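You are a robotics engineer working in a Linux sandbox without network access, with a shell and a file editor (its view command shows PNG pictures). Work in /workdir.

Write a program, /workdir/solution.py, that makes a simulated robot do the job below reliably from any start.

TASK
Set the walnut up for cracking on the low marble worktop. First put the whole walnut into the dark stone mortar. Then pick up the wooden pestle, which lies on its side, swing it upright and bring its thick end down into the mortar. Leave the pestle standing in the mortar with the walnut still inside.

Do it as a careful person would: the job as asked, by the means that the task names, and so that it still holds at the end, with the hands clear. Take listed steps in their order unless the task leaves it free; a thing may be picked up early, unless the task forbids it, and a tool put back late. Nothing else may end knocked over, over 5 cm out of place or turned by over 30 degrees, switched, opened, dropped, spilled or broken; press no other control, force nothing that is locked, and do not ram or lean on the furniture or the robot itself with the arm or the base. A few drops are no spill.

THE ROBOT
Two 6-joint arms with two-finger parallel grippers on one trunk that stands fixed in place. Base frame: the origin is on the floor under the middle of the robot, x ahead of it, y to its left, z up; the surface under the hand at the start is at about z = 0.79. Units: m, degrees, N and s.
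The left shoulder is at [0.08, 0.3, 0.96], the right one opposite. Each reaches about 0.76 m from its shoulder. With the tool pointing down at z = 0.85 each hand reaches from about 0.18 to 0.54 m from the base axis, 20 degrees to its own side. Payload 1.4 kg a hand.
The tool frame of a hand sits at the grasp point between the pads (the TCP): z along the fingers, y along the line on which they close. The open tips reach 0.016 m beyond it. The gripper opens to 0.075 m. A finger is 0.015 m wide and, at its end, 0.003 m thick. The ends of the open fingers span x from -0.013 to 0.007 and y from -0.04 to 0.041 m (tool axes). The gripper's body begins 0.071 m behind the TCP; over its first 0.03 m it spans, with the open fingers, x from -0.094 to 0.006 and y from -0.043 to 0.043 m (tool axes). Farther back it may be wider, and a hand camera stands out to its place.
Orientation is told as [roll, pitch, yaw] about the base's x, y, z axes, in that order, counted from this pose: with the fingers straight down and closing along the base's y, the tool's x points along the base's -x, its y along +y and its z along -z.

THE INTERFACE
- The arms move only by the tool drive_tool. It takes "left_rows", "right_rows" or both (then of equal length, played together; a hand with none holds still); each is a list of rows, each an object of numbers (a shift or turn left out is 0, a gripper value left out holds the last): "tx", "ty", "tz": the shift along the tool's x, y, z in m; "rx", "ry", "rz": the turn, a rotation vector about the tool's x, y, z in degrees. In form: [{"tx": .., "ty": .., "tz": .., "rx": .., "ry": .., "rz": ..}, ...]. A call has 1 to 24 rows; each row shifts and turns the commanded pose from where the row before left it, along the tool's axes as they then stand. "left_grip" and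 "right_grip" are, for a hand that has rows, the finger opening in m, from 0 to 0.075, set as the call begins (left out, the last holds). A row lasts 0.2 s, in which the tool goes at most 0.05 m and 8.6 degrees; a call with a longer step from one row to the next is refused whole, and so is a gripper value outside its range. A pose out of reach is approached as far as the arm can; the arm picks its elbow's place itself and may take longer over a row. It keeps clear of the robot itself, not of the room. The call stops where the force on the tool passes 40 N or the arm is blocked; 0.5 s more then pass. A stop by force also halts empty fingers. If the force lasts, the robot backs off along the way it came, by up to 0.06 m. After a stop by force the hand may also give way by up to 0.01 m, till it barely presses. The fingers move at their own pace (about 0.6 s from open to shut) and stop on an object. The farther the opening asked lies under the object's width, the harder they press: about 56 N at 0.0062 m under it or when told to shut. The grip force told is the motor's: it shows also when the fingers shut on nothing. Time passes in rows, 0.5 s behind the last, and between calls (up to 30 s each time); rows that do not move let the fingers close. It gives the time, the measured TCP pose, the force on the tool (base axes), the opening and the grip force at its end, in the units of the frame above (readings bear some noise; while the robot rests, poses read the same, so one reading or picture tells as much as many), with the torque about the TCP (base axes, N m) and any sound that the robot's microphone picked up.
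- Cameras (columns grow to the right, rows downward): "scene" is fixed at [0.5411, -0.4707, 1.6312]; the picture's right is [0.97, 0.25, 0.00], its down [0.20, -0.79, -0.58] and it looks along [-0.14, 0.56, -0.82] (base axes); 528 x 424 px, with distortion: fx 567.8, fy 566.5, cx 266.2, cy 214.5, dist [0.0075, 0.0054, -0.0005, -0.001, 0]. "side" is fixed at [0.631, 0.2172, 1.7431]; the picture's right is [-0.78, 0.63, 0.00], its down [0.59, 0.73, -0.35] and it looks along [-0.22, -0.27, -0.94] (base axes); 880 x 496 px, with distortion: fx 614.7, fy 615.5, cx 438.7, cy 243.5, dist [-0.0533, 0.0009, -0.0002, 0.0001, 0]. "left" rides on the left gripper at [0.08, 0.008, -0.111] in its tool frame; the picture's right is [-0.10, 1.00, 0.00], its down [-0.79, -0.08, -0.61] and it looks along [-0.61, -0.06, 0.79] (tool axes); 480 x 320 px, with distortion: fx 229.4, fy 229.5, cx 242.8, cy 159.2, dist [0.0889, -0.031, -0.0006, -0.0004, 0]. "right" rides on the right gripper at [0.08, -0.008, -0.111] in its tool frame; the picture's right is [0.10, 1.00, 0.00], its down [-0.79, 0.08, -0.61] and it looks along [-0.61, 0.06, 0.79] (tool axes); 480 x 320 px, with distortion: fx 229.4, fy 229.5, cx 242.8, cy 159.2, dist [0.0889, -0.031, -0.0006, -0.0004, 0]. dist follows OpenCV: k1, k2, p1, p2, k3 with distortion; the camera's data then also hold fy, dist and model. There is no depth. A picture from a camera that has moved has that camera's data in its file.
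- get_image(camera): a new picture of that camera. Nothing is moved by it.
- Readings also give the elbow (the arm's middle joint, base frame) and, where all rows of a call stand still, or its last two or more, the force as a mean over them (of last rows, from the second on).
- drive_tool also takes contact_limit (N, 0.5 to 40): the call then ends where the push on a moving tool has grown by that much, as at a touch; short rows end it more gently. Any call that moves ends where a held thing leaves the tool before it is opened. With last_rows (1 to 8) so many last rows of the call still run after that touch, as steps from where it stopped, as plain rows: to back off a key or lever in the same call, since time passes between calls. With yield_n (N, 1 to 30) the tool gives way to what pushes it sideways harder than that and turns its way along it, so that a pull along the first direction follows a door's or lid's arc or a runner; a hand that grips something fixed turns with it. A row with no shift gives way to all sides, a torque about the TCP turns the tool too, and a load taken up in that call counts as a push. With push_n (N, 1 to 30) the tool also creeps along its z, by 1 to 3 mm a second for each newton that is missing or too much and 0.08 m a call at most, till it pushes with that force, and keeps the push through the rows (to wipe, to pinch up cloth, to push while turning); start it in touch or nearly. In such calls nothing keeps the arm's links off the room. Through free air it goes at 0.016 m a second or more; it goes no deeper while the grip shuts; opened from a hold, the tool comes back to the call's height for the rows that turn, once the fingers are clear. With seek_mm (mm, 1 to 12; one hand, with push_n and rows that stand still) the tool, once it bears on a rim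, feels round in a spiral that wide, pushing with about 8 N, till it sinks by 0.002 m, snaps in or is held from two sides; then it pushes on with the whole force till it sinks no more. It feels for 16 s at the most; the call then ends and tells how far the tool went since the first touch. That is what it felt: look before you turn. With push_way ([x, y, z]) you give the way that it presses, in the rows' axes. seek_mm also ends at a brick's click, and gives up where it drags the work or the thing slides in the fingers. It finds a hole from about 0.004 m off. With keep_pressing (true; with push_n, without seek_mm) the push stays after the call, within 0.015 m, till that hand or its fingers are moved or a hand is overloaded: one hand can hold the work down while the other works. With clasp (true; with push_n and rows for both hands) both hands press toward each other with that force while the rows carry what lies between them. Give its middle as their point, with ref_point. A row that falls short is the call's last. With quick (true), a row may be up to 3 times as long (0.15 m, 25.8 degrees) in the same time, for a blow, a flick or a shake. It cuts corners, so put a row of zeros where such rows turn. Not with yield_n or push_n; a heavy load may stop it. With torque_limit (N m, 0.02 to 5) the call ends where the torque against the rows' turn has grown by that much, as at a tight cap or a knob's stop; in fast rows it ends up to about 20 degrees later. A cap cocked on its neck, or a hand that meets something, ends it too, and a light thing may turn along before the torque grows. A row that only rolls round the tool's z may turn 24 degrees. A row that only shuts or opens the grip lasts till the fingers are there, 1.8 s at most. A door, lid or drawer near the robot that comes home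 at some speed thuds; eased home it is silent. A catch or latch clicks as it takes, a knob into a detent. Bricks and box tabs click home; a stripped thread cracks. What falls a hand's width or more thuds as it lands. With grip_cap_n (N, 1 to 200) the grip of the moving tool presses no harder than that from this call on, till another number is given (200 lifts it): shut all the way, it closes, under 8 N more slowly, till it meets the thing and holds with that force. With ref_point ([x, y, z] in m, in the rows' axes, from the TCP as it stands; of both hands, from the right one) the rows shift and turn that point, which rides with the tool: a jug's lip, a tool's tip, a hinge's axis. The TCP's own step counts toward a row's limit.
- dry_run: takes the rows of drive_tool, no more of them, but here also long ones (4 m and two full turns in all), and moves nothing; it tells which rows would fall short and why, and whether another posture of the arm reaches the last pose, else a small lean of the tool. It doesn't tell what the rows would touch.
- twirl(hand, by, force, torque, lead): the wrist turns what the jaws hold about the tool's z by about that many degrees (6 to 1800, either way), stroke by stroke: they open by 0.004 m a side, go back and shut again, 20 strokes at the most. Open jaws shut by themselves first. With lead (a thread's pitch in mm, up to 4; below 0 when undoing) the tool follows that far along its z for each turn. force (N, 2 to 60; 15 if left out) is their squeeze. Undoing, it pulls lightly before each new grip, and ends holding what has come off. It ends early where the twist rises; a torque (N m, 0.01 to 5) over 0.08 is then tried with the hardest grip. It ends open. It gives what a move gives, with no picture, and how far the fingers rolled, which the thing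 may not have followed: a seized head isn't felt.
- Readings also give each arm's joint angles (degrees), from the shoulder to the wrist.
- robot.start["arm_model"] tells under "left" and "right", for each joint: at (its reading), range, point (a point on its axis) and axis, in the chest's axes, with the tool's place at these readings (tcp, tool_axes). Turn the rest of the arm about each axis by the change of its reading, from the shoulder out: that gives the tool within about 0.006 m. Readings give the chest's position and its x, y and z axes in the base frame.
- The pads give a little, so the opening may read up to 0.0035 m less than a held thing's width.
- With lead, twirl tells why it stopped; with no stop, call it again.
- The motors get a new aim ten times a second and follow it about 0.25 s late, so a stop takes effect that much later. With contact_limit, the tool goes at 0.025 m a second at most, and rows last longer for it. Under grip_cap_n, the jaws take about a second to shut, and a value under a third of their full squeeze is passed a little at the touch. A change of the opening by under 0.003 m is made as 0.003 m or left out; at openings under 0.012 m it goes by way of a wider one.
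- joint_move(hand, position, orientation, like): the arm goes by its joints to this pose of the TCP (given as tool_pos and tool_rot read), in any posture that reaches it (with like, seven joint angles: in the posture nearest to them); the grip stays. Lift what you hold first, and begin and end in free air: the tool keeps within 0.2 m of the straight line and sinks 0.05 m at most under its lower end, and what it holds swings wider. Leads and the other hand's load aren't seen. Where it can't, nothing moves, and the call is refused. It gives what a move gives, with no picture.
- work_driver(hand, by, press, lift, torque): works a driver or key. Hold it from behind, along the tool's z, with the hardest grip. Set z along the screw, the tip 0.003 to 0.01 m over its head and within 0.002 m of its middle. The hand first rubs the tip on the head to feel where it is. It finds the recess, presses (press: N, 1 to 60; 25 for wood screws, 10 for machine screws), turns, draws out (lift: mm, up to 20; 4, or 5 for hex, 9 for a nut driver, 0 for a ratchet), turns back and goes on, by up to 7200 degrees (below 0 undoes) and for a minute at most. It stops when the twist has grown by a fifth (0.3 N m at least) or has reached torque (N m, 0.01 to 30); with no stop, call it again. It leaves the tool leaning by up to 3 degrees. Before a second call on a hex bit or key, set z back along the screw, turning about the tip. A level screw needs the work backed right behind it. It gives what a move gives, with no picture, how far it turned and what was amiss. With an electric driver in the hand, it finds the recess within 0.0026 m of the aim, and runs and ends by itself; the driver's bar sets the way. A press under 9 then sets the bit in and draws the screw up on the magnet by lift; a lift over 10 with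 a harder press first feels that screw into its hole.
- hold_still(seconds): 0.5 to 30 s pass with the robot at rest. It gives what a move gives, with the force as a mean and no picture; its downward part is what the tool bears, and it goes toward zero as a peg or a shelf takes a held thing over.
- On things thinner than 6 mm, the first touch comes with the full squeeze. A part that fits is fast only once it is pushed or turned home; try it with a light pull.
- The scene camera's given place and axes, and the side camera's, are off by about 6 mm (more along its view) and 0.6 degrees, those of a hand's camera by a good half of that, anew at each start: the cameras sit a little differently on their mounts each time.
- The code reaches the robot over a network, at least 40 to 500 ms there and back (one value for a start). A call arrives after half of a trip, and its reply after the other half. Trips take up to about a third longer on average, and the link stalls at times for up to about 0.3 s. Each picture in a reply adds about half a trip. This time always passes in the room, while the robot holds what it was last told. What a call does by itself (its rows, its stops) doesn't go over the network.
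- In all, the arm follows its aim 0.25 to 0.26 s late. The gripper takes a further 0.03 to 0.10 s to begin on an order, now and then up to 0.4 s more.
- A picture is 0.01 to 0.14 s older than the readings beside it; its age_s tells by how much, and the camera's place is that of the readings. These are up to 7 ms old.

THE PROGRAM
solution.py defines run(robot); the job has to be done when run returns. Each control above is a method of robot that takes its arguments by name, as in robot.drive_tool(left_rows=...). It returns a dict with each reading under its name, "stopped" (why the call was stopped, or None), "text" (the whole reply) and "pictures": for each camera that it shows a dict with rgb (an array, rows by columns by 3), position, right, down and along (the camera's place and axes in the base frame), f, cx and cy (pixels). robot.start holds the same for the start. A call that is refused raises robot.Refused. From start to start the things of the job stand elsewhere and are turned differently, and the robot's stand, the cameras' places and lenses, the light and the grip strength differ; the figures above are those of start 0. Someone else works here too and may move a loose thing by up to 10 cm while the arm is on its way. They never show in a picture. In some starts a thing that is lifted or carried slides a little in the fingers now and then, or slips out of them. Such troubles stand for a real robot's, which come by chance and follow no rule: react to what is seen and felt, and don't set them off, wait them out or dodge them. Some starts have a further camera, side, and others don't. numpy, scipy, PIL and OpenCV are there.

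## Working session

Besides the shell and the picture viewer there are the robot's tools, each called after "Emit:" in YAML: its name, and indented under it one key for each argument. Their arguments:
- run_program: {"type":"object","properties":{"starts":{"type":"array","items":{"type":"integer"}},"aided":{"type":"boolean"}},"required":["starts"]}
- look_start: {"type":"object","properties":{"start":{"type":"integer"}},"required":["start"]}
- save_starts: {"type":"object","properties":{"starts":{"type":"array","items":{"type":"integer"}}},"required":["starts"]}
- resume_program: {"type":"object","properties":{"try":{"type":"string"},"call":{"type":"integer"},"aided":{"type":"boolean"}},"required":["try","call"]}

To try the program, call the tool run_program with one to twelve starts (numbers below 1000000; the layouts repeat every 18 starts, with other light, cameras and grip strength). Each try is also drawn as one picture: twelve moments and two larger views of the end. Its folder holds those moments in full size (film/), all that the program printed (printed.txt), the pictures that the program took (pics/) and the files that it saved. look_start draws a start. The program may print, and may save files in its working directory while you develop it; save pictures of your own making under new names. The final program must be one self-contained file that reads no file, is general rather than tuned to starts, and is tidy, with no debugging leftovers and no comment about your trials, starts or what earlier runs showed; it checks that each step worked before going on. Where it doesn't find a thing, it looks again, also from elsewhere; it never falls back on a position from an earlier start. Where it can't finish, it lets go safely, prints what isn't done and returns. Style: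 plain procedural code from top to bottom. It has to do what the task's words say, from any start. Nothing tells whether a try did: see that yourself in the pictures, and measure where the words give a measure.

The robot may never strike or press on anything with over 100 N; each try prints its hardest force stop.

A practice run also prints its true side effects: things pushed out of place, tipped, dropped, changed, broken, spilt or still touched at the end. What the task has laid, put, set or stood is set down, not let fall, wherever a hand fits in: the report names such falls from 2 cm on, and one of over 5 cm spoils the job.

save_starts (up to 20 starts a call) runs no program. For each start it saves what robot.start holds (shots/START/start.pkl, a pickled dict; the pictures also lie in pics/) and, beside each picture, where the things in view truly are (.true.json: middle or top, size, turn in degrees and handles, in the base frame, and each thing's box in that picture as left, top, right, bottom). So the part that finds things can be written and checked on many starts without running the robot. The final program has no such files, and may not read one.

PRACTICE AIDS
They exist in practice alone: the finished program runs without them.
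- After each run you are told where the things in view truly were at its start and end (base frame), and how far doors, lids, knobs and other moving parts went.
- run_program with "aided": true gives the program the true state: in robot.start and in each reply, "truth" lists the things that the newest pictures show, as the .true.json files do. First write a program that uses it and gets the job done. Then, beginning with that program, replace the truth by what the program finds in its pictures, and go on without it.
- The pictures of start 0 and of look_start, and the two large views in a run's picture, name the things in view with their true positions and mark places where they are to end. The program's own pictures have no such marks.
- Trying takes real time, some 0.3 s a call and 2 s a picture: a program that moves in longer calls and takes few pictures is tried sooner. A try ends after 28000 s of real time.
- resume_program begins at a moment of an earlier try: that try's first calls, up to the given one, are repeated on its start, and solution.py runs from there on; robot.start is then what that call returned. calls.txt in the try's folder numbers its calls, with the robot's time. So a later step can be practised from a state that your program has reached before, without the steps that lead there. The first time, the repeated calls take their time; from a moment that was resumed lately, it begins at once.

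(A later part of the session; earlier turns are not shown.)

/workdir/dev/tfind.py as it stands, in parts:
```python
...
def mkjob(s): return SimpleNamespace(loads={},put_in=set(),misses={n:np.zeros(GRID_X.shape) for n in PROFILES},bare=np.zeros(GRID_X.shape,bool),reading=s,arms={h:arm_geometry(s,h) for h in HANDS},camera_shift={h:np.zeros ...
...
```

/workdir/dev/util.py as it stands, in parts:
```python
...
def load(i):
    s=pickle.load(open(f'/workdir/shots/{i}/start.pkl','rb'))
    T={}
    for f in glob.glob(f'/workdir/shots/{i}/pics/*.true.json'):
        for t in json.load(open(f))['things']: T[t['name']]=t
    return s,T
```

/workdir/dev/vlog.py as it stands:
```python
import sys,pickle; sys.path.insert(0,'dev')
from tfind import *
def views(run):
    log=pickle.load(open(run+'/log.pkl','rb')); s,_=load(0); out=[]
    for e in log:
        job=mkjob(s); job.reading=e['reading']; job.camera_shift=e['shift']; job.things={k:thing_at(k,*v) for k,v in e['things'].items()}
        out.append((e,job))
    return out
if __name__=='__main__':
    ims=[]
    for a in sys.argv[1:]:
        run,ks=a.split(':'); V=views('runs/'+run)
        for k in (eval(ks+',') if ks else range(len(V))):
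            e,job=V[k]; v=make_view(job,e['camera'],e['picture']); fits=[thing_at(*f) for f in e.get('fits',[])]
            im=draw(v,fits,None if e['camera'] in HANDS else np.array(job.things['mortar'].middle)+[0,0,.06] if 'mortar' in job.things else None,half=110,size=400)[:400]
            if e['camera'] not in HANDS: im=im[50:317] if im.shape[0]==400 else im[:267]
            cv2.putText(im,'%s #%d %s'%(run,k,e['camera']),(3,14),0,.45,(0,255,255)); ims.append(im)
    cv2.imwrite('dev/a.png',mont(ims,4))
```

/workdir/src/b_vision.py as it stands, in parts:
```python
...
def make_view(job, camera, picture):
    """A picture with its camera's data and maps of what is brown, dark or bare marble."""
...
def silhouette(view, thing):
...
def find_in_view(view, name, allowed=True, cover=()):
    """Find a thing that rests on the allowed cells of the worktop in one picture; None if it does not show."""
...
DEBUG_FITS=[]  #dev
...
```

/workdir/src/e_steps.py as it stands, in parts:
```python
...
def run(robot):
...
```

View /workdir/dev/a.png

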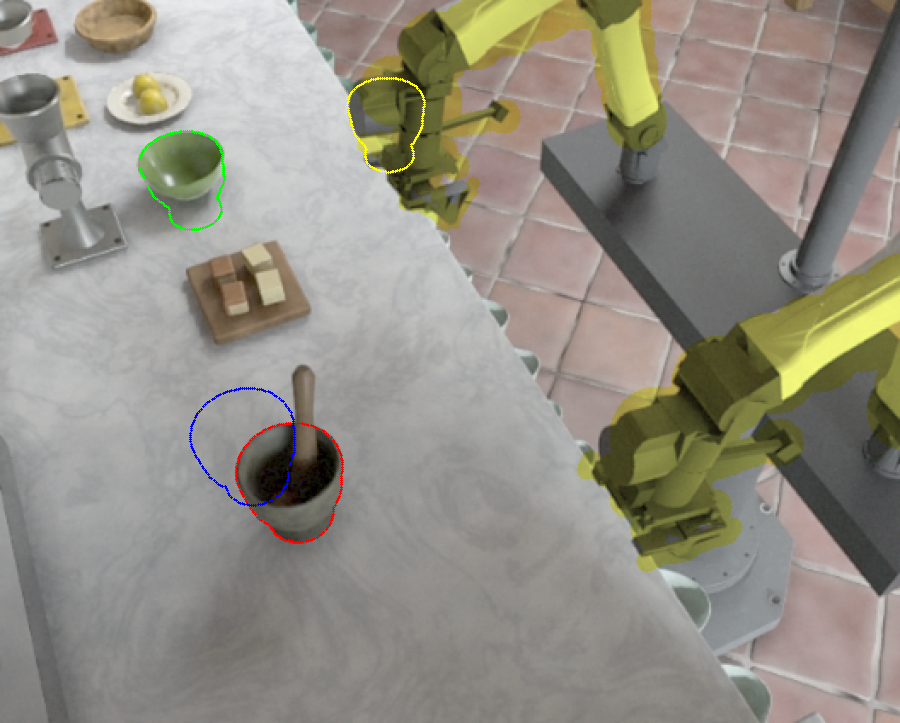

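```bash
cd /workdir; nproc; cat > dev/t23.py <<'EOF'
import sys,glob,re,os; sys.path.insert(0,'dev')
from vlog import *
from multiprocessing import Pool
def feats(v,true,tag):
    DEBUG_FITS.clear(); find_in_view(v,'mortar'); out=[]
    for g in DEBUG_FITS:
        m=(silhouette(v,g)*v.free)>0
        if m.sum()<20: continue
        r,gr,b=np.moveaxis(cv2.GaussianBlur(v.balanced,(0,0),1.5),-1,0)
        green=np.clip(((gr-b)/(3*v.light+.12)-.05)/.03,0,1)*(gr>r)
        out.append((tag,np.linalg.norm(g.middle[:2]-true[:2])<.035,g.quality,g.seen,float(g.filled),g.apart,float(np.clip((.85-v.light[m])/.15,0,1).mean()),float(green[m].mean()),float(np.median(v.light[m])),g.middle[0],g.middle[1]))
    return out
def one(run):
    out=[]
    if isinstance(run,int):
        s,T=load(run); job=mkjob(s)
        for c in('scene','side'): out+=feats(make_view(job,c,s['pictures'][c]),np.array(T['stone mortar']['centre']),'%d %s'%(run,c))
        return out
    V=views(run); txt=open(run+'/trace.txt').read()
    ks=list(map(int,re.findall(r'TRUE survey #(\d+)',txt))); true=np.array(re.search(r'located False #\d+ mortar \[([^\]]*)\]',txt).group(1).split(),float)
    for k in {ks[0],ks[-1]}:
        for j in ([k] if V[k][0]['camera']=='scene' else [k-1,k]):
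            e,job=V[j]; out+=feats(make_view(job,e['camera'],e['picture']),true,'%s #%d %s'%(run[5:],j,e['camera']))
    return out
if __name__=='__main__':
    runs=sorted(r[:-8] for r in glob.glob('runs/01[35678]*/log.pkl'))+[int(d) for d in os.listdir('shots')]
    R=sum(Pool(2).map(one,runs),[]); pickle.dump(R,open('dev/mort.pkl','wb'))
EOF
time python3 dev/t23.py; cat > dev/t24.py <<'EOF'
import pickle,numpy as np
R=pickle.load(open('dev/mort.pkl','rb')); T=[r for r in R if r[1] and r[2]>.45]; F=[r for r in R if not r[1] and r[2]>.45 and r[3]>.3 and r[4]>.6 and r[5]>.45]
print(len(T),len(F),'q seen fill apart dark green light')
for n,S in(('true',T),('false',F)):
    print(n); print(np.percentile([r[2:9] for r in S],[0,1,5,50,95,100],axis=0).round(2))
c=lambda r:r[2]*r[4]**2*r[5]*r[3]**.5
for r in sorted(F,key=c)[::-1][:14]: print(r[0],np.round(r[2:],2),round(c(r),2))
print(); 
for r in sorted(T,key=c)[:10]: print(r[0],np.round(r[2:],2),round(c(r),2))
EOF
python3 dev/t24.py
```

```text
2
484 18 q seen fill apart dark green light
true
[[0.45 0.68 0.61 0.75 0.97 0.   0.04]
 [0.57 0.99 0.67 0.8  0.98 0.   0.04]
 [0.69 1.   0.75 0.89 0.99 0.   0.06]
 [0.91 1.   0.91 1.   1.   0.   0.17]
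 [1.   1.   0.99 1.   1.   0.04 0.27]
 [1.   1.   1.   1.   1.   0.08 0.3 ]]
false
[[0.46 0.31 0.83 0.64 0.52 0.   0.17]
 [0.46 0.31 0.83 0.64 0.52 0.   0.17]
 [0.46 0.32 0.85 0.65 0.54 0.   0.17]
 [0.54 0.4  1.   0.86 0.78 0.   0.45]
 [0.65 1.   1.   1.   1.   0.67 0.67]
 [0.67 1.   1.   1.   1.   0.67 0.69]]
018_start360004 #0 scene [ 0.58  1.    1.    1.    0.8   0.67  0.5   0.72 -0.58] 0.58
018_start360004 #26 scene [ 0.58  1.    1.    1.    0.81  0.67  0.5   0.72 -0.58] 0.58
3 scene [ 0.5   0.83  1.    0.85  0.75  0.53  0.47  0.7  -0.57] 0.38
16 side [0.67 0.32 1.   0.96 0.67 0.16 0.45 0.26 0.36] 0.36
016_start511 #0 scene [0.56 0.37 1.   1.   0.96 0.   0.41 0.49 0.47] 0.34
1016 side [0.56 0.34 1.   1.   0.52 0.08 0.69 0.33 0.25] 0.33
26 side [0.57 0.38 1.   0.92 0.94 0.   0.49 0.41 0.4 ] 0.32
10 side [0.65 0.36 0.99 0.78 0.69 0.03 0.48 0.36 0.28] 0.3
016_start18205 #34 side [0.52 0.33 1.   0.99 0.58 0.02 0.67 0.36 0.34] 0.3
1007 side [0.48 0.37 1.   1.   0.56 0.03 0.58 0.32 0.3 ] 0.29
016_start481237 #0 scene [ 0.62  0.46  0.99  0.67  1.    0.    0.32  0.37 -0.55] 0.28
015_start40005 #0 scene [ 0.46  0.54  1.    0.78  0.76  0.    0.28  0.26 -0.15] 0.26
1004 scene [ 0.47  0.66  1.    0.64  0.99  0.    0.2   0.28 -0.14] 0.25
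017_start281711 #0 scene [0.54 0.41 0.99 0.71 0.86 0.   0.17 0.28 0.12] 0.24

11 scene [ 0.45  1.    0.89  0.75  1.    0.01  0.13  0.68 -0.01] 0.27
013_start19 #40 side [ 0.68  1.    0.67  0.95  1.    0.    0.09  0.68 -0.05] 0.29
27 side [ 0.49  1.    0.78  0.97  1.    0.    0.14  0.46 -0.11] 0.29
013_start19 #40 side [ 0.7   1.    0.67  0.95  1.    0.    0.09  0.68 -0.05] 0.29
013_start19 #40 side [ 0.7   1.    0.67  0.95  1.    0.    0.09  0.68 -0.05] 0.3
27 side [ 0.55  1.    0.78  0.96  1.    0.    0.14  0.46 -0.12] 0.32
015_start40008 #50 scene [ 0.63  1.    0.75  0.94  1.    0.01  0.23  0.67 -0.04] 0.34
013_start20 #40 side [ 0.87  1.    0.64  0.96  1.    0.    0.11  0.44 -0.04] 0.34
016_start7342 #27 side [ 0.96  1.    0.61  1.    1.    0.    0.1   0.55 -0.17] 0.35
016_start7342 #27 side [ 0.96  1.    0.61  1.    1.    0.    0.1   0.55 -0.17] 0.35
real	0m31.469s
user	0m57.591s
sys	0m3.052s
```

```bash
cd /workdir; ls; wc -l src/*.py; cat dev/build.sh; cat src/a_head.py src/b_vision.py
```

```text
dev
pics
runs
shots
solution.py
src
src_v1
src_v2
src_v3
src_v4
start0
  246 src/a_head.py
  398 src/b_vision.py
  245 src/c_plan.py
  105 src/d_move.py
  457 src/e_steps.py
 1451 total
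cd /workdir; (cat src/a_head.py src/b_vision.py src/c_plan.py src/d_move.py src/e_steps.py; echo "FLAGS='$*'"; cat dev/dbg.py) > solution.py; python3 -c "import ast;ast.parse(open('solution.py').read())"
"""Put the walnut into the mortar, then stand the pestle in it, thick end down.

Things are found by their colour and outline, first in the fixed cameras and then
closely in the camera of the working hand.  Hand poses are chosen by searching for
reach and clearance.  Lengths are in m, angles in degrees, forces in N.
"""
import contextlib
import itertools
from types import SimpleNamespace

import cv2
import numpy as np
from scipy.ndimage import map_coordinates
from scipy.spatial import cKDTree
from scipy.spatial.transform import Rotation

HANDS = ("left", "right")
UP = np.array([0.0, 0.0, 1.0])
TOOL_DOWN = np.diag([-1.0, 1.0, -1.0])
TOP = 0.79                      # height of the worktop
OPEN = 0.075                    # widest finger opening

# Round things as (place along the axis, radius), the pestle from its thick end.
MORTAR = np.array([(0, .0414), (.008, .041), (.022, .035), (.035, .042), (.066, .058), (.11, .063), (.116, .0615)])
MORTAR_HOLLOW = np.array([(.116, .055), (.07, .050), (.045, .036), (.0305, .026), (.0305, 0)])
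PESTLE = np.array([(0, .008), (.013, .018), (.045, .0145), (.128, .010), (.183, .0128), (.195, .006)])
WALNUT = np.array([(.0175 * (1 - np.cos(a)), .0153 * np.sin(a)) for a in np.linspace(0.15, np.pi - 0.15, 11)])
PROFILES = {"mortar": MORTAR, "pestle": PESTLE, "walnut": WALNUT}
MIDDLE = {"mortar": 0.058, "pestle": 0.0975, "walnut": 0.0175}      # along the axis
REST_HEIGHT = {"mortar": 0.058, "pestle": 0.0165, "walnut": 0.0155}  # of the middle
# Corners of a finger's outline in its camera, from the outer side round the tip, off the pad's face.
FINGER_EDGE = np.array([(.006, .0218, -.045), (.004, .0088, -.0083), (.0064, .0027, .0146), (.0064, 0, .0146),
                        (-.0036, 0, .0146), (-.0325, 0, -.016)])
RIM = TOP + MORTAR[-1, 0]
FLOOR = TOP + MORTAR_HOLLOW[-1, 0]
WAIST = 0.128                   # the pestle's thinnest place

PAD = np.array([-0.001, 0.0, 0.006])            # between the pads, in tool axes
EYE = np.array([0.08, 0.0, -0.111])             # the hand's camera, in tool axes
OPENING = {"walnut": 0.065, "pestle": 0.06}
GRIP = 30
SAGS = (0.01, -0.005, 0.025)    # guesses at how much lower than read the held pestle hangs
LOOKOUTS = ((.5, -.15), (.5, .15), (.68, -.15), (.68, .15), (.55, -.4), (.5, .33))
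# The pestle's way into the mortar: how far its foot is off the middle, how high over the floor, and its lean.
OVER, ENTERED, AT_WALL, DOWN, LEANED = (0.018, 0.135, 0), (0.02, 0.07, 0), (0.028, 0.04, 0), (0.017, 0, 0), (0.017, 0, 17)


class Trouble(Exception):
    """A step did not work."""


class Lost(Trouble):
    """A thing is nowhere to be seen."""


# ---------------------------------------------------------------- geometry

def unit(v):
    v = np.asarray(v, float)
    return v / np.maximum(np.linalg.norm(v, axis=-1, keepdims=True), 1e-12)


def turn(axis, degrees):
    return Rotation.from_rotvec(unit(axis) * np.radians(degrees)).as_matrix()


def angle_between(a, b):
    return float(np.degrees(np.arccos(np.clip(unit(a) @ unit(b), -1, 1))))


def heading(degrees):
    a = np.radians(degrees)
    return np.stack([np.cos(a), np.sin(a), np.zeros_like(a)], -1)


def aim(azimuth, pitch, roll=0.0):
    """Tool axes with the fingers raised by pitch from straight down towards azimuth."""
    angles = np.stack(np.broadcast_arrays(azimuth, np.negative(pitch), roll), -1)
    return Rotation.from_euler("ZYZ", angles, degrees=True).as_matrix() @ TOOL_DOWN


def leaning(degrees, towards):
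    """The upward direction, tipped by so many degrees towards a level direction."""
    a = np.radians(degrees)[..., None]
    return np.cos(a) * UP + np.sin(a) * towards


def combinations(*values):
    return np.array(list(itertools.product(*values)), float).T


def thing_at(name, middle, axis):
    return SimpleNamespace(name=name, middle=np.array(middle, float), axis=unit(axis), in_mortar=False, sightings={},
                           quality=0.0, seen=0.0, filled=0.0, apart=0.0)


def in_tool(thing, pos, axes):
    return thing_at(thing.name, axes.T @ (thing.middle - pos), axes.T @ thing.axis)


def in_room(load, pos, axes):
    return thing_at(load.name, pos + axes @ load.middle, axes @ load.axis)


def resting(name, x, y, yaw=0.0):
    axis = {"mortar": UP, "walnut": heading(yaw), "pestle": heading(yaw) - 0.03 * UP}[name]
    return thing_at(name, [x, y, TOP + REST_HEIGHT[name]], axis)


def along_axis(thing, place):
    """The point of a thing's axis at this place of its profile."""
    return thing.middle + np.multiply.outer(np.asarray(place) - MIDDLE[thing.name], thing.axis)


def surface_rings(thing, count=48):
    profile = PROFILES[thing.name]
    place = np.unique(np.r_[profile[:, 0], np.arange(profile[0, 0], profile[-1, 0], 0.006)])
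    radius = np.interp(place, *profile.T)
    u = unit(np.cross(thing.axis, np.eye(3)[np.abs(thing.axis).argmin()]))
    a = np.linspace(0, 2 * np.pi, count, endpoint=False)[:, None]
    circle = np.cos(a) * u + np.sin(a) * np.cross(thing.axis, u)
    return along_axis(thing, place)[:, None] + radius[:, None, None] * circle


# ---------------------------------------------------------------- the arms

def arm_geometry(start, hand):
    """Link lengths and joint ranges, from the robot's own description of the arm."""
    model = start["arm_model"][hand]
    point, tcp = np.array(model["point"]), np.array(model["tcp"])
    axes = np.array(model["tool_axes"]).T
    roll_axis, swing_axis = np.array(model["axis"][6]), np.array(model["axis"][5])
    wrist = point[5] + swing_axis * ((point[6] - point[5]) @ swing_axis)
    wrist_in_tool = axes.T @ (point[6] + roll_axis * ((wrist - point[6]) @ roll_axis) - tcp)
    upper, fore = point[3] - point[1], point[4] - point[3]
    crook = model["at"][3] - angle_between(upper, fore)
    ranges = np.array(model["range"])[[1, 3, 4, 5, 6]] - np.array([0, 0, 0, 90, 0])[:, None]
    return SimpleNamespace(
        base=np.array(start["chest position"]) + [point[0, 0], point[0, 1], point[1, 2]],
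        offset=np.linalg.norm((point[1] - point[0])[:2]), upper=np.linalg.norm(upper), fore=np.linalg.norm(fore),
        link=np.linalg.norm(wrist - point[4]), wrist=wrist_in_tool, crook=crook, ranges=ranges)


def inverse(arm, pos, axes):
    """Joint angles for tool poses, and how many degrees they stay inside the arm's limits."""
    wrist = pos + axes @ arm.wrist - arm.base
    azimuth = np.degrees(np.arctan2(wrist[..., 1], wrist[..., 0]))
    out, side = heading(azimuth), heading(azimuth + 90)
    x, y, z = axes[..., 0], axes[..., 1], axes[..., 2]
    pitch = np.arctan2((z * out).sum(-1), -z[..., 2])
    swing = np.degrees(np.arcsin(np.clip((z * side).sum(-1), -1, 1)))
    back = -np.cos(pitch)[..., None] * out - np.sin(pitch)[..., None] * UP
    roll = np.degrees(np.arctan2(-(back * y).sum(-1), (back * x).sum(-1)))
    far = np.hypot(wrist[..., 0], wrist[..., 1]) - arm.offset - arm.link * np.sin(pitch)
    high = wrist[..., 2] + arm.link * np.cos(pitch)
    span = np.hypot(far, high)
    bend = np.arccos(np.clip((span ** 2 - arm.upper ** 2 - arm.fore ** 2) / (2 * arm.upper * arm.fore), -1, 1))
    shoulder = np.degrees(np.arctan2(far, high) - np.arctan2(arm.fore * np.sin(bend), arm.upper + arm.fore * np.cos(bend)))
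    elbow = np.degrees(bend) + arm.crook
    joints = np.stack([azimuth, shoulder, elbow, 180 - np.degrees(pitch) - shoulder - elbow, swing, roll], -1)
    spare = np.minimum(joints[..., 1:] - arm.ranges[:, 0], arm.ranges[:, 1] - joints[..., 1:]).min(-1)
    return joints, np.minimum(spare, 1000 * (arm.upper + arm.fore - span))   # 1 mm of stretch counts as a degree


def forward(arm, joints):
    """Tool poses for joint angles, and balls (middle, radius) that cover the arm's links."""
    azimuth, shoulder, elbow, flex, swing, roll = np.moveaxis(joints, -1, 0)
    out = heading(azimuth)
    a = arm.base + arm.offset * out
    b = a + arm.upper * leaning(shoulder, out)
    c = b + arm.fore * leaning(shoulder + elbow - arm.crook, out)
    total = shoulder + elbow + flex
    wrist = c + arm.link * leaning(total, out)
    angles = np.stack([azimuth, total - 180, swing, -roll], -1).reshape(-1, 4)
    axes = (Rotation.from_euler("ZYX", angles[:, :3], degrees=True)
            * Rotation.from_euler("Z", angles[:, 3:], degrees=True)).as_matrix() @ TOOL_DOWN
    axes = axes.reshape(joints.shape[:-1] + (3, 3))
    middles = [a + (b - a) * k / 5 for k in range(5)] + [b + (c - b) * k / 5 for k in range(6)]
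    middles += [wrist, wrist + 0.05 * leaning(total - 90, out) - 0.02 * leaning(total, out)]
    return wrist - axes @ arm.wrist, axes, np.stack(middles, -2), np.full(len(middles), 0.045)


def finger_section(z, gap, side):
    """The four corners of a finger's cross-section at this place of the tool's z."""
    back = np.interp(z, [-.057, -.045, -.016, .016], [-.094, -.066, -.034, -.005])
    thick = np.interp(z, [-.057, -.045, -.008, .016], [.029, .022, .009, .003])
    return [(x, side * (gap / 2 + y), z) for x in (back, 0.007) for y in (0, thick)]


def hand_balls(hand, gap):
    """Points of the fingers and balls that cover the gripper and its camera, in tool axes."""
    points = []
    for z, side in itertools.product(np.r_[np.linspace(0.016, -0.057, 11), -0.071], (-1, 1)):
        _, back, _, front = np.array(finger_section(z, gap, side))
        points += [(*p, 0.0) for p in (back, (back + front) / 2, front)]
    points += [(x, y, -0.08, 0.012) for x in (-0.084, -0.044, -0.004) for y in (-0.036, 0, 0.036)]
    points += [(-0.044, 0, z, 0.032) for z in (-0.105, -0.135)]
    side = 0.008 if hand == "left" else -0.008
    points += [(x, side, -0.114, 0.008) for x in np.arange(-0.01, 0.07, 0.015)] + [(0.086, side, -0.118, 0.019)]
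    points = np.array(points)
    return points[:, :3], points[:, 3]


def mortar_field():
    """Signed distance to the mortar's wall on a millimetre grid of height and radius."""
    solid = np.zeros((400, 300), np.uint8)
    outline = np.vstack([[(0, 0)], MORTAR, MORTAR_HOLLOW])
    cv2.fillPoly(solid, [np.round(outline[:, ::-1] * 1000).astype(np.int32)], 1)
    outside = cv2.distanceTransform(1 - solid, cv2.DIST_L2, cv2.DIST_MASK_PRECISE)
    inside = cv2.distanceTransform(solid, cv2.DIST_L2, cv2.DIST_MASK_PRECISE)
    return (outside - inside) / 1000


MORTAR_FIELD = mortar_field()


def mortar_distance(mortar, points):
    radius = np.linalg.norm(points[..., :2] - mortar.middle[:2], axis=-1)
    row = np.clip(np.rint((points[..., 2] - TOP) * 1000), 0, 399).astype(int)
    return MORTAR_FIELD[row, np.clip(np.rint(radius * 1000), 0, 299).astype(int)]


def pestle_distance(pestle, points):
    place = np.clip((points - pestle.middle) @ pestle.axis + MIDDLE["pestle"], 0.01, 0.185)
    return np.linalg.norm(points - along_axis(pestle, place), axis=-1) - np.interp(place, *PESTLE.T)


def tool_pose(job, hand):
    rotation = Rotation.from_euler("xyz", job.reading[hand + "_tool_rot"], degrees=True)
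    return np.array(job.reading[hand + "_tool_pos"], float), rotation.as_matrix() @ TOOL_DOWN


def other(hand):
    return HANDS[hand == "left"]


def finger_gap(job, hand):
    return job.reading[hand + "_finger_gap"]


def robot_balls(job, hand):
    """Balls that cover one arm and its hand as they stand now."""
    pos, axes = tool_pose(job, hand)
    _, _, links, link_radii = forward(job.arms[hand], inverse(job.arms[hand], pos, axes)[0])
    points, radii = hand_balls(hand, finger_gap(job, hand))
    return np.vstack([links, pos + points @ axes.T]), np.r_[link_radii, radii]


# ---------------------------------------------------------------- seeing

CELL = 0.004
GRID_X, GRID_Y = np.meshgrid(np.arange(0.20, 1.0, CELL), np.arange(-0.66, 0.52, CELL), indexing="ij")
WORK_AREA = (GRID_X > 0.27) & (GRID_X < 0.92) & (GRID_Y > -0.58) & (GRID_Y < 0.45)


def around(point, radius):
    """The cells of the grid that lie so near a point."""
    return np.hypot(GRID_X - point[0], GRID_Y - point[1]) < radius


def project(view, points):
    """Pixels of points, and their distance along the camera's view."""
    q = (np.asarray(points, float) - view.position) @ view.axes.T
    depth = np.maximum(q[..., 2], 1e-3)
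    x, y = np.clip(q[..., 0] / depth, -1.6, 1.6), np.clip(q[..., 1] / depth, -1.6, 1.6)
    k1, k2, p1, p2, k3 = view.dist
    r2 = x * x + y * y
    near = np.minimum(r2, 2.0)
    gain = 1 + near * (k1 + near * (k2 + near * k3))
    u = x * gain + 2 * p1 * x * y + p2 * (r2 + 2 * x * x)
    v = y * gain + p1 * (r2 + 2 * y * y) + 2 * p2 * x * y
    return np.stack([view.f * u + view.cx, view.fy * v + view.cy], -1), q[..., 2]


def sample(image, pixels, outside=0.0):
    return map_coordinates(image, [pixels[..., 1], pixels[..., 0]], order=1, cval=outside)


def from_above(view, image, height):
    """A picture redrawn on the grid of the level plane at this height over the worktop."""
    pixels, depth = project(view, np.stack([GRID_X, GRID_Y, np.full_like(GRID_X, TOP + height)], -1))
    return (sample(image, pixels) * (depth > 0.02)).astype(np.float32)


def fill_hull(mask, pixels):
    cv2.fillConvexPoly(mask, cv2.convexHull(np.round(pixels.reshape(-1, 2) * 8).astype(np.int32)), 1, shift=3)


def hide_robot(job, view):
    """Mark the pixels that the robot itself may cover."""
    hidden = np.zeros(view.rgb.shape[:2], np.uint8)
    for hand in HANDS:
        if hand == view.camera:
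            pos, axes = tool_pose(job, hand)
            gap = finger_gap(job, hand)
            parts = [[finger_section(z, gap, side) for z in ends]
                     for side in (-1, 1) for ends in ((0.016, -0.025), (-0.025, -0.057))]
            parts.append([finger_section(z, gap, side) for side in (-1, 1) for z in (-0.054, -0.075)])
            for part in parts:
                fill_hull(hidden, project(view, pos + np.reshape(part, (-1, 3)) @ axes.T)[0])
            hidden = cv2.dilate(hidden, np.ones((7, 7), np.uint8))
        else:
            middles, radii = robot_balls(job, hand)
            pixels, depth = project(view, middles)
            for pixel, distance, radius in zip(pixels, depth, radii):
                if distance > 0.08:
                    cv2.circle(hidden, (int(pixel[0]), int(pixel[1])), int(view.f * (0.8 * radius + 0.011) / distance), 1, -1)
    view.free = (1 - hidden).astype(np.float32)


def make_view(job, camera, picture):
    """A picture with its camera's data and maps of what is brown, dark or bare marble."""
    view = SimpleNamespace(
        camera=camera, rgb=np.asarray(picture["rgb"], np.float32), position=np.array(picture["position"], float),
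        axes=np.array([picture["right"], picture["down"], picture["along"]], float),
< truncated lines 335-405 >
...to its background."""
    offsets = np.linspace(-reach - 1, reach + 1, int(min(4 * reach + 5, 61)))
    spots = contour[:, None] + offsets[:, None] * normals[:, None]
    red, green, blue = np.moveaxis(view.balanced, -1, 0)
    features = {"mortar": [(green + blue) / 2], "walnut": [blue - 0.6 * red],
                "pestle": [blue - 0.6 * red - 0.12 * view.brown, 0.6 * (blue - red) - 0.06 * view.brown]}[name]
    across = max(1.0, offsets[1] - offsets[0]) * normals[:, None]
    rise = np.max([sample(feature, spots + across, np.nan) - sample(feature, spots - across, np.nan) for feature in features], 0)
    inner = sample(view.brown, spots - 2.5 * across)
    rise = rise * (1 - inner if name == "mortar" else 0.25 + 0.75 * inner)
    usable = np.isfinite(rise) & (sample(free, spots + 2 * across) > 0.99) & (sample(free, spots - 2 * across) > 0.99)
    rise = np.where(usable, rise, 0.0)
    best = np.clip((rise * np.exp(-0.3 * (offsets / reach) ** 2)).argmax(1), 1, len(offsets) - 2)
    before, peak, after = (rise[np.arange(len(best)), best + k] for k in (-1, 0, 1))
    between = np.clip(0.5 * (before - after) / np.minimum(before - 2 * peak + after, -1e-6), -0.5, 0.5)
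    visible = usable[:, len(offsets) // 2]
    return offsets[best] + between * (offsets[1] - offsets[0]), np.clip(peak / 0.06, 0, 1) * visible, visible


def measure_outline(view, free, thing, search):
    """Compare a thing's outline with the picture, seeking the edges so far from it."""
    points, contour, normals = outline_points(view, thing)
    per_metre = view.f / max(np.linalg.norm(thing.middle - view.position), 0.05)
    close = max(1.2, 0.0015 * per_metre)
    reach = max(2 * close, search * per_metre)
    offset, strength, visible = find_edges(view, thing.name, contour, normals, reach, free)
    return SimpleNamespace(view=view, free=free, points=points, contour=contour, normals=normals, per_metre=per_metre,
                           offset=offset, strength=strength, visible=visible,
                           close=np.full(len(points), close), reach=np.full(len(points), reach))


def rate_fit(thing, outlines):
    """Note how much of a fitted thing is seen, lies on edges, has its colour and has marble round it."""
    agree, visible, apart, coloured, area = [], [], [], 0, 0
    for outline in outlines:
        view = outline.view
        agree += list(outline.strength * (np.abs(outline.offset) < outline.close))
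        visible += list(outline.visible)
        rim = outline.contour + outline.normals * max(3.0, 0.005 * outline.per_metre)
        apart += list(sample(view.marble, rim) * outline.visible)
        mask = silhouette(view, thing)
        margin = np.ones((2 * int(0.008 * outline.per_metre) + 1,) * 2, np.uint8)
        inside, beside = mask * outline.free, (cv2.dilate(mask, margin) - mask) * outline.free
        coloured += (inside * (1 - view.brown if thing.name == "mortar" else view.brown)).sum()
        area += inside.sum() + (thing.name != "mortar") * (beside * view.brown).sum()
    thing.seen = sum(visible) / max(len(visible), 1)
    thing.quality = sum(agree) / max(sum(visible), 0.3 * len(visible), 1)
    thing.filled = coloured / max(area, 1)
    thing.apart = sum(apart) / max(sum(visible), 1)


def fit_outline(views, guess, shift_spread, turn_spread, search, cover=(), pivot=None):
    """Move a thing's model until its outline lies on the pictures' edges.

    The spreads tell how far it may be shifted and turned, as 3 x 3 matrices whose columns are
    one standard deviation each.  It tilts about the pivot, if one is given, or else about its middle.
    """
    masks = [view.free * ~covered(view, cover, 5) for view in views]
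    spread = np.zeros((6, 6))
    spread[:3, :3], spread[3:, 3:] = shift_spread, np.radians(turn_spread)

    def placed(state):
        change = spread @ state
        middle = guess.middle + change[:3]
        if pivot is not None:
            middle = pivot + Rotation.from_rotvec(change[3:] * [1, 1, 0]).apply(middle - pivot)
        return middle, Rotation.from_rotvec(change[3:])

    state = np.zeros(6)
    for share in (1, 1, 0.6, 0.4, 0.2, 0.1, 0, 0):
        middle, rotation = placed(state)
        thing = thing_at(guess.name, middle, rotation.apply(guess.axis))
        outlines = [measure_outline(view, free, thing, share * search) for view, free in zip(views, masks)]
        offset, strength, close, reach = (np.concatenate([getattr(outline, name) for outline in outlines])
                                          for name in ("offset", "strength", "close", "reach"))
        slopes = []
        for nudge in np.eye(6) * 0.01:
            moved, turned = placed(state + nudge)
            change = (turned * rotation.inv()).as_matrix()
            slopes.append(np.concatenate([
                ((project(o.view, moved + (o.points - middle) @ change.T)[0] - project(o.view, o.points)[0]) * o.normals).sum(1)
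                for o in outlines]) / 0.01)
        slopes, step = np.array(slopes).T, np.zeros(6)
        for scale in (reach, reach / 2, reach / 3, reach / 4):
            weight = strength / (1 + ((offset - slopes @ step) / scale) ** 2) ** 2 / (2 * np.maximum(close, reach / 4)) ** 2
            step = np.linalg.solve(slopes.T @ (slopes * weight[:, None]) + np.eye(6), slopes.T @ (weight * offset) - state)
        state = state + step
    rate_fit(thing, outlines)
    thing.strain = np.linalg.norm(state)  #dev
    return thing


def fit_resting(view, guess, search, cover=()):
    """Fit a thing that stands on the worktop; a hand's camera may be tilted from where it is read."""
    tilt = 0.3 if view.pivot is None else 3.0
    yaw = {"mortar": 0.01, "pestle": 15.0, "walnut": 60.0}[guess.name]
    return fit_outline([view], guess, np.diag([0.03, 0.03, 0.004]), np.diag([tilt, tilt, yaw]), search, cover, view.pivot)


def aligned(views, mortar):
    """The views that show the mortar, their cameras set right by where it is known to stand."""
    result = []
    for view in views:
        seen = view.mortar if view.camera in HANDS else mortar.sightings.get(view.camera)
        if seen is not None:
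            view = SimpleNamespace(**vars(view))
            rotation = Rotation.align_vectors([UP], [seen.axis])[0].as_matrix()
            view.position, view.axes = mortar.middle + rotation @ (view.position - seen.middle), view.axes @ rotation.T
            result.append(view)
    return result


def share_under(evidence, free, kernel):
    """How much of a template's visible part shows the evidence, at every cell of the grid."""
    kernel = kernel.astype(np.float32) / kernel.sum()
    seen = cv2.filter2D(free, -1, kernel, borderType=cv2.BORDER_CONSTANT)
    return cv2.filter2D(evidence, -1, kernel, borderType=cv2.BORDER_CONSTANT) / np.maximum(seen, 0.5)


def candidates(view, name, allowed, cover):
    """The places on the worktop where the colours best match a thing's template."""
    free = view.free * ~covered(view, cover)
    dx, dy = np.mgrid[-30:31, -30:31] * CELL
    radius = np.hypot(dx, dy)
    colour = (view.dark if name == "mortar" else view.brown) * free
    if name == "mortar":
        layers = [(from_above(view, colour, h), from_above(view, free, h), r) for h, r in MORTAR[[0, 4, 6]]]
        scores = [sum(share_under(e, f, radius < r) - share_under(e, f, np.abs(radius - r - 0.014) < 0.008)
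                      for e, f, r in layers) / 2]
        yaws = [0.0]
    else:
        evidence, seen = from_above(view, colour, 0.016), from_above(view, free, 0.016)
        if name == "walnut":
            templates, yaws = [(radius < 0.014, np.abs(radius - 0.032) < 0.007)], [0.0]
        else:
            templates, yaws = [], np.arange(0, 180, 7.5)
            for c, s, _ in heading(yaws):
                off = np.hypot(np.maximum(np.abs(c * dx + s * dy) - 0.083, 0), c * dy - s * dx)
                templates.append((off < 0.011, np.abs(off - 0.029) < 0.007))
        scores = [share_under(evidence, seen, core) - 1.5 * share_under(evidence, seen, halo) for core, halo in templates]
    scores = np.array(scores)
    best, found = np.where(allowed, scores.max(0), 0), []
    while len(found) < 4 and best.max() > 0.2:
        cell = np.unravel_index(best.argmax(), best.shape)
        found.append((GRID_X[cell], GRID_Y[cell], yaws[scores[:, cell[0], cell[1]].argmax()]))
        best[around(found[-1], 0.04)] = 0
    return found


def certainty(fit):
    return fit.quality * fit.filled ** 2 * fit.apart * fit.seen ** 0.5


def find_in_view(view, name, allowed=True, cover=()):
    """Find a thing that rests on the allowed cells of the worktop in one picture; None if it does not show."""
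    fits = []
    for x, y, yaw in candidates(view, name, allowed & WORK_AREA, cover):
        for flip in {"mortar": (0,), "walnut": (0, 90), "pestle": (0, 180)}[name]:
            fit = fit_resting(view, resting(name, x, y, yaw + flip), 0.012 if name == "walnut" else 0.02, cover)
            DEBUG_FITS.append(fit)  #dev
            if fit.quality > 0.45 and fit.seen > 0.3 and fit.filled > 0.6 and fit.apart > 0.45:
                fits.append(fit)
    return max(fits, key=certainty, default=None)
DEBUG_FITS=[]  #dev


def find_walnut_in_mortar(view, mortar, cover=()):
    """The walnut on the mortar's floor, seen through its opening; None if it does not show."""
    opening = np.zeros(view.free.shape, np.uint8)
    ring = along_axis(mortar, MORTAR[-1, 0]) + 0.053 * heading(np.arange(0, 360, 10))
    fill_hull(opening, project(view, ring)[0])
    rows, columns = np.nonzero(opening * view.free * ~covered(view, cover, 5))
    x, y = combinations(*[np.arange(-0.021, 0.022, 0.003)] * 2)
    places = np.c_[x, y, np.zeros_like(x)][np.hypot(x, y) < 0.022] + along_axis(mortar, FLOOR - TOP + REST_HEIGHT["walnut"])
    pixels, depth = project(view, places)
    radius = 0.016 * view.f / depth
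    disc = np.hypot(columns - pixels[:, :1], rows - pixels[:, 1:]) < radius[:, None]
    red = view.red[rows, columns]
    shared = disc @ red
    overlap = shared / np.maximum(disc.sum(1) + red.sum() - shared, 1)
    best = overlap.argmax()
    walnut = thing_at("walnut", places[best], heading(0.0))
    walnut.quality, walnut.seen = overlap[best], shared[best] / (np.pi * radius[best] ** 2)
    return walnut if walnut.quality > 0.35 and walnut.seen > 0.08 else None


def poses_in_mortar():
    """Ways in which the pestle can rest in the mortar or across its rim: its thick end, from the floor's middle, and its axis."""
    side, lean, aside = combinations(range(0, 360, 6), range(2, 60, 3), (-0.012, 0, 0.012))
    height = np.interp(lean, (38, 58), (0, 0.04))
    ahead = np.minimum(0.055 - 0.012 / np.cos(np.radians(lean)) - (RIM - FLOOR - height) * np.tan(np.radians(lean)), 0.02)
    across = combinations(range(0, 360, 10), [90], np.arange(-0.04, 0.041, 0.01), [RIM - FLOOR + 0.014], np.arange(-0.13, -0.04, 0.015))
    side, lean, aside, height, ahead = np.c_[[side, lean, aside, height, ahead], across]
    return ahead[:, None] * heading(side) + aside[:, None] * heading(side + 90) + height[:, None] * UP, leaning(lean, heading(side))


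def find_pestle_in_mortar(views, mortar, least):
    """The pestle as it rests in or on the mortar; None if it does not show there.

    It has to show both above the rim and against the mortar itself.
    """
    foot, axis = poses_in_mortar()
    foot = foot + (FLOOR - TOP - MIDDLE["mortar"]) * UP
    line = foot[:, None] + np.linspace(0.02, 0.187, 14)[:, None] * axis[:, None]
    below_rim = np.maximum(MORTAR[-1, 0] - MIDDLE["mortar"] - line[..., 2], 0)
    evidence, weight = np.zeros((2, 2, len(foot)))
    for view in views:
        ray = unit(mortar.middle - view.position)
        across = unit(np.cross(axis, ray))[:, None]
        beyond = line[:, -1:] + 0.008 * axis[:, None] + 0.014 * np.cross(ray, across)
        halo = np.concatenate([line[:, -5::2] + 0.021 * across, line[:, -5::2] - 0.021 * across, beyond, beyond], 1)
        middle, left, right, halo = (project(view, mortar.middle + points)[0]
                                     for points in (line, line + 0.006 * across, line - 0.006 * across, halo))
        at_rim = line + below_rim[..., None] * ray / ray[2]
        shows = ((below_rim == 0) | (np.linalg.norm(at_rim[..., :2], axis=-1) < 0.05)) * sample(view.free, middle)
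        wood = view.brown * (1 - 0.7 * view.red) * np.clip((view.light - 0.1) / 0.1, 0, 1)
        parts = ((wood, below_rim == 0), (view.brown, sample(silhouette(view, mortar).astype(np.float32), middle)))
        for part, (colour, counted) in enumerate(parts):
            colour = cv2.GaussianBlur(colour, (0, 0), 1.0)
            match = (sample(colour, left) + sample(colour, right)) / 2 - 0.6 * sample(colour, halo).mean(1, keepdims=True)
            evidence[part] += (match * shows * counted).sum(1)
            weight[part] += (shows * counted).sum(1)
    score = evidence / np.maximum(weight, [[5], [2]])
    best = (score[0] + 0.5 * score[1] + 0.15 * axis[:, 2] + 0.01 * evidence.sum(0) / max(len(views), 1)).argmax()
    pestle = thing_at("pestle", mortar.middle + foot[best] + MIDDLE["pestle"] * axis[best], axis[best])
    pestle.quality, pestle.in_mortar = score[:, best].min(), True
    SHOW("standing? %s" % score[:, best].round(2), pestle)  #dev
    return pestle if pestle.quality > least else None


def finger_outline(gap):
    """Points on the fingers' edges as the hand's camera sees them, and the edges' directions, in tool axes."""
    points, directions = [], []
    for side in (-1, 1):
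        corners = (FINGER_EDGE + [0, gap / 2, 0]) * [1, side, 1]
        for a, b, count in zip(corners[:-1], corners[1:], (8, 12, 5, 6, 10)):
            points += [a + (b - a) * (k + 0.5) / count for k in range(count)]
            directions += [unit(b - a) * side] * count
    return np.array(points), np.array(directions)


def calibrate_camera(job, view):
    """Find how far a hand's camera sits from its given place, from where the fingers show."""
    pos, axes = tool_pose(job, view.camera)
    points, directions = finger_outline(finger_gap(job, view.camera))
    points = pos + points @ axes.T
    tangents = unit(project(view, points + 0.001 * directions @ axes.T)[0] - project(view, points)[0])
    normals = np.c_[-tangents[:, 1], tangents[:, 0]]
    light = np.log(view.balanced.mean(-1) + 0.05)
    shift = np.zeros(3)
    for step, count, blur in ((0.0012, 11, 1.5), (0.0005, 4, 0.8), (0.0002, 3, 0.4)):
        smooth = cv2.GaussianBlur(light, (0, 0), blur)
        steps = np.arange(-count, count + 1) * step
        shifts = shift + combinations(steps, steps, 2.2 * steps).T @ view.axes
        pixels = project(view, points - shifts[:, None])[0]
        rise = sample(smooth, pixels + blur * 2 * normals) - sample(smooth, pixels - blur * 2 * normals)
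        scores = np.tanh(np.maximum(rise, -0.5 * rise) / 0.4).mean(1)
        shift = shifts[scores.argmax()]
    return axes.T @ shift
```

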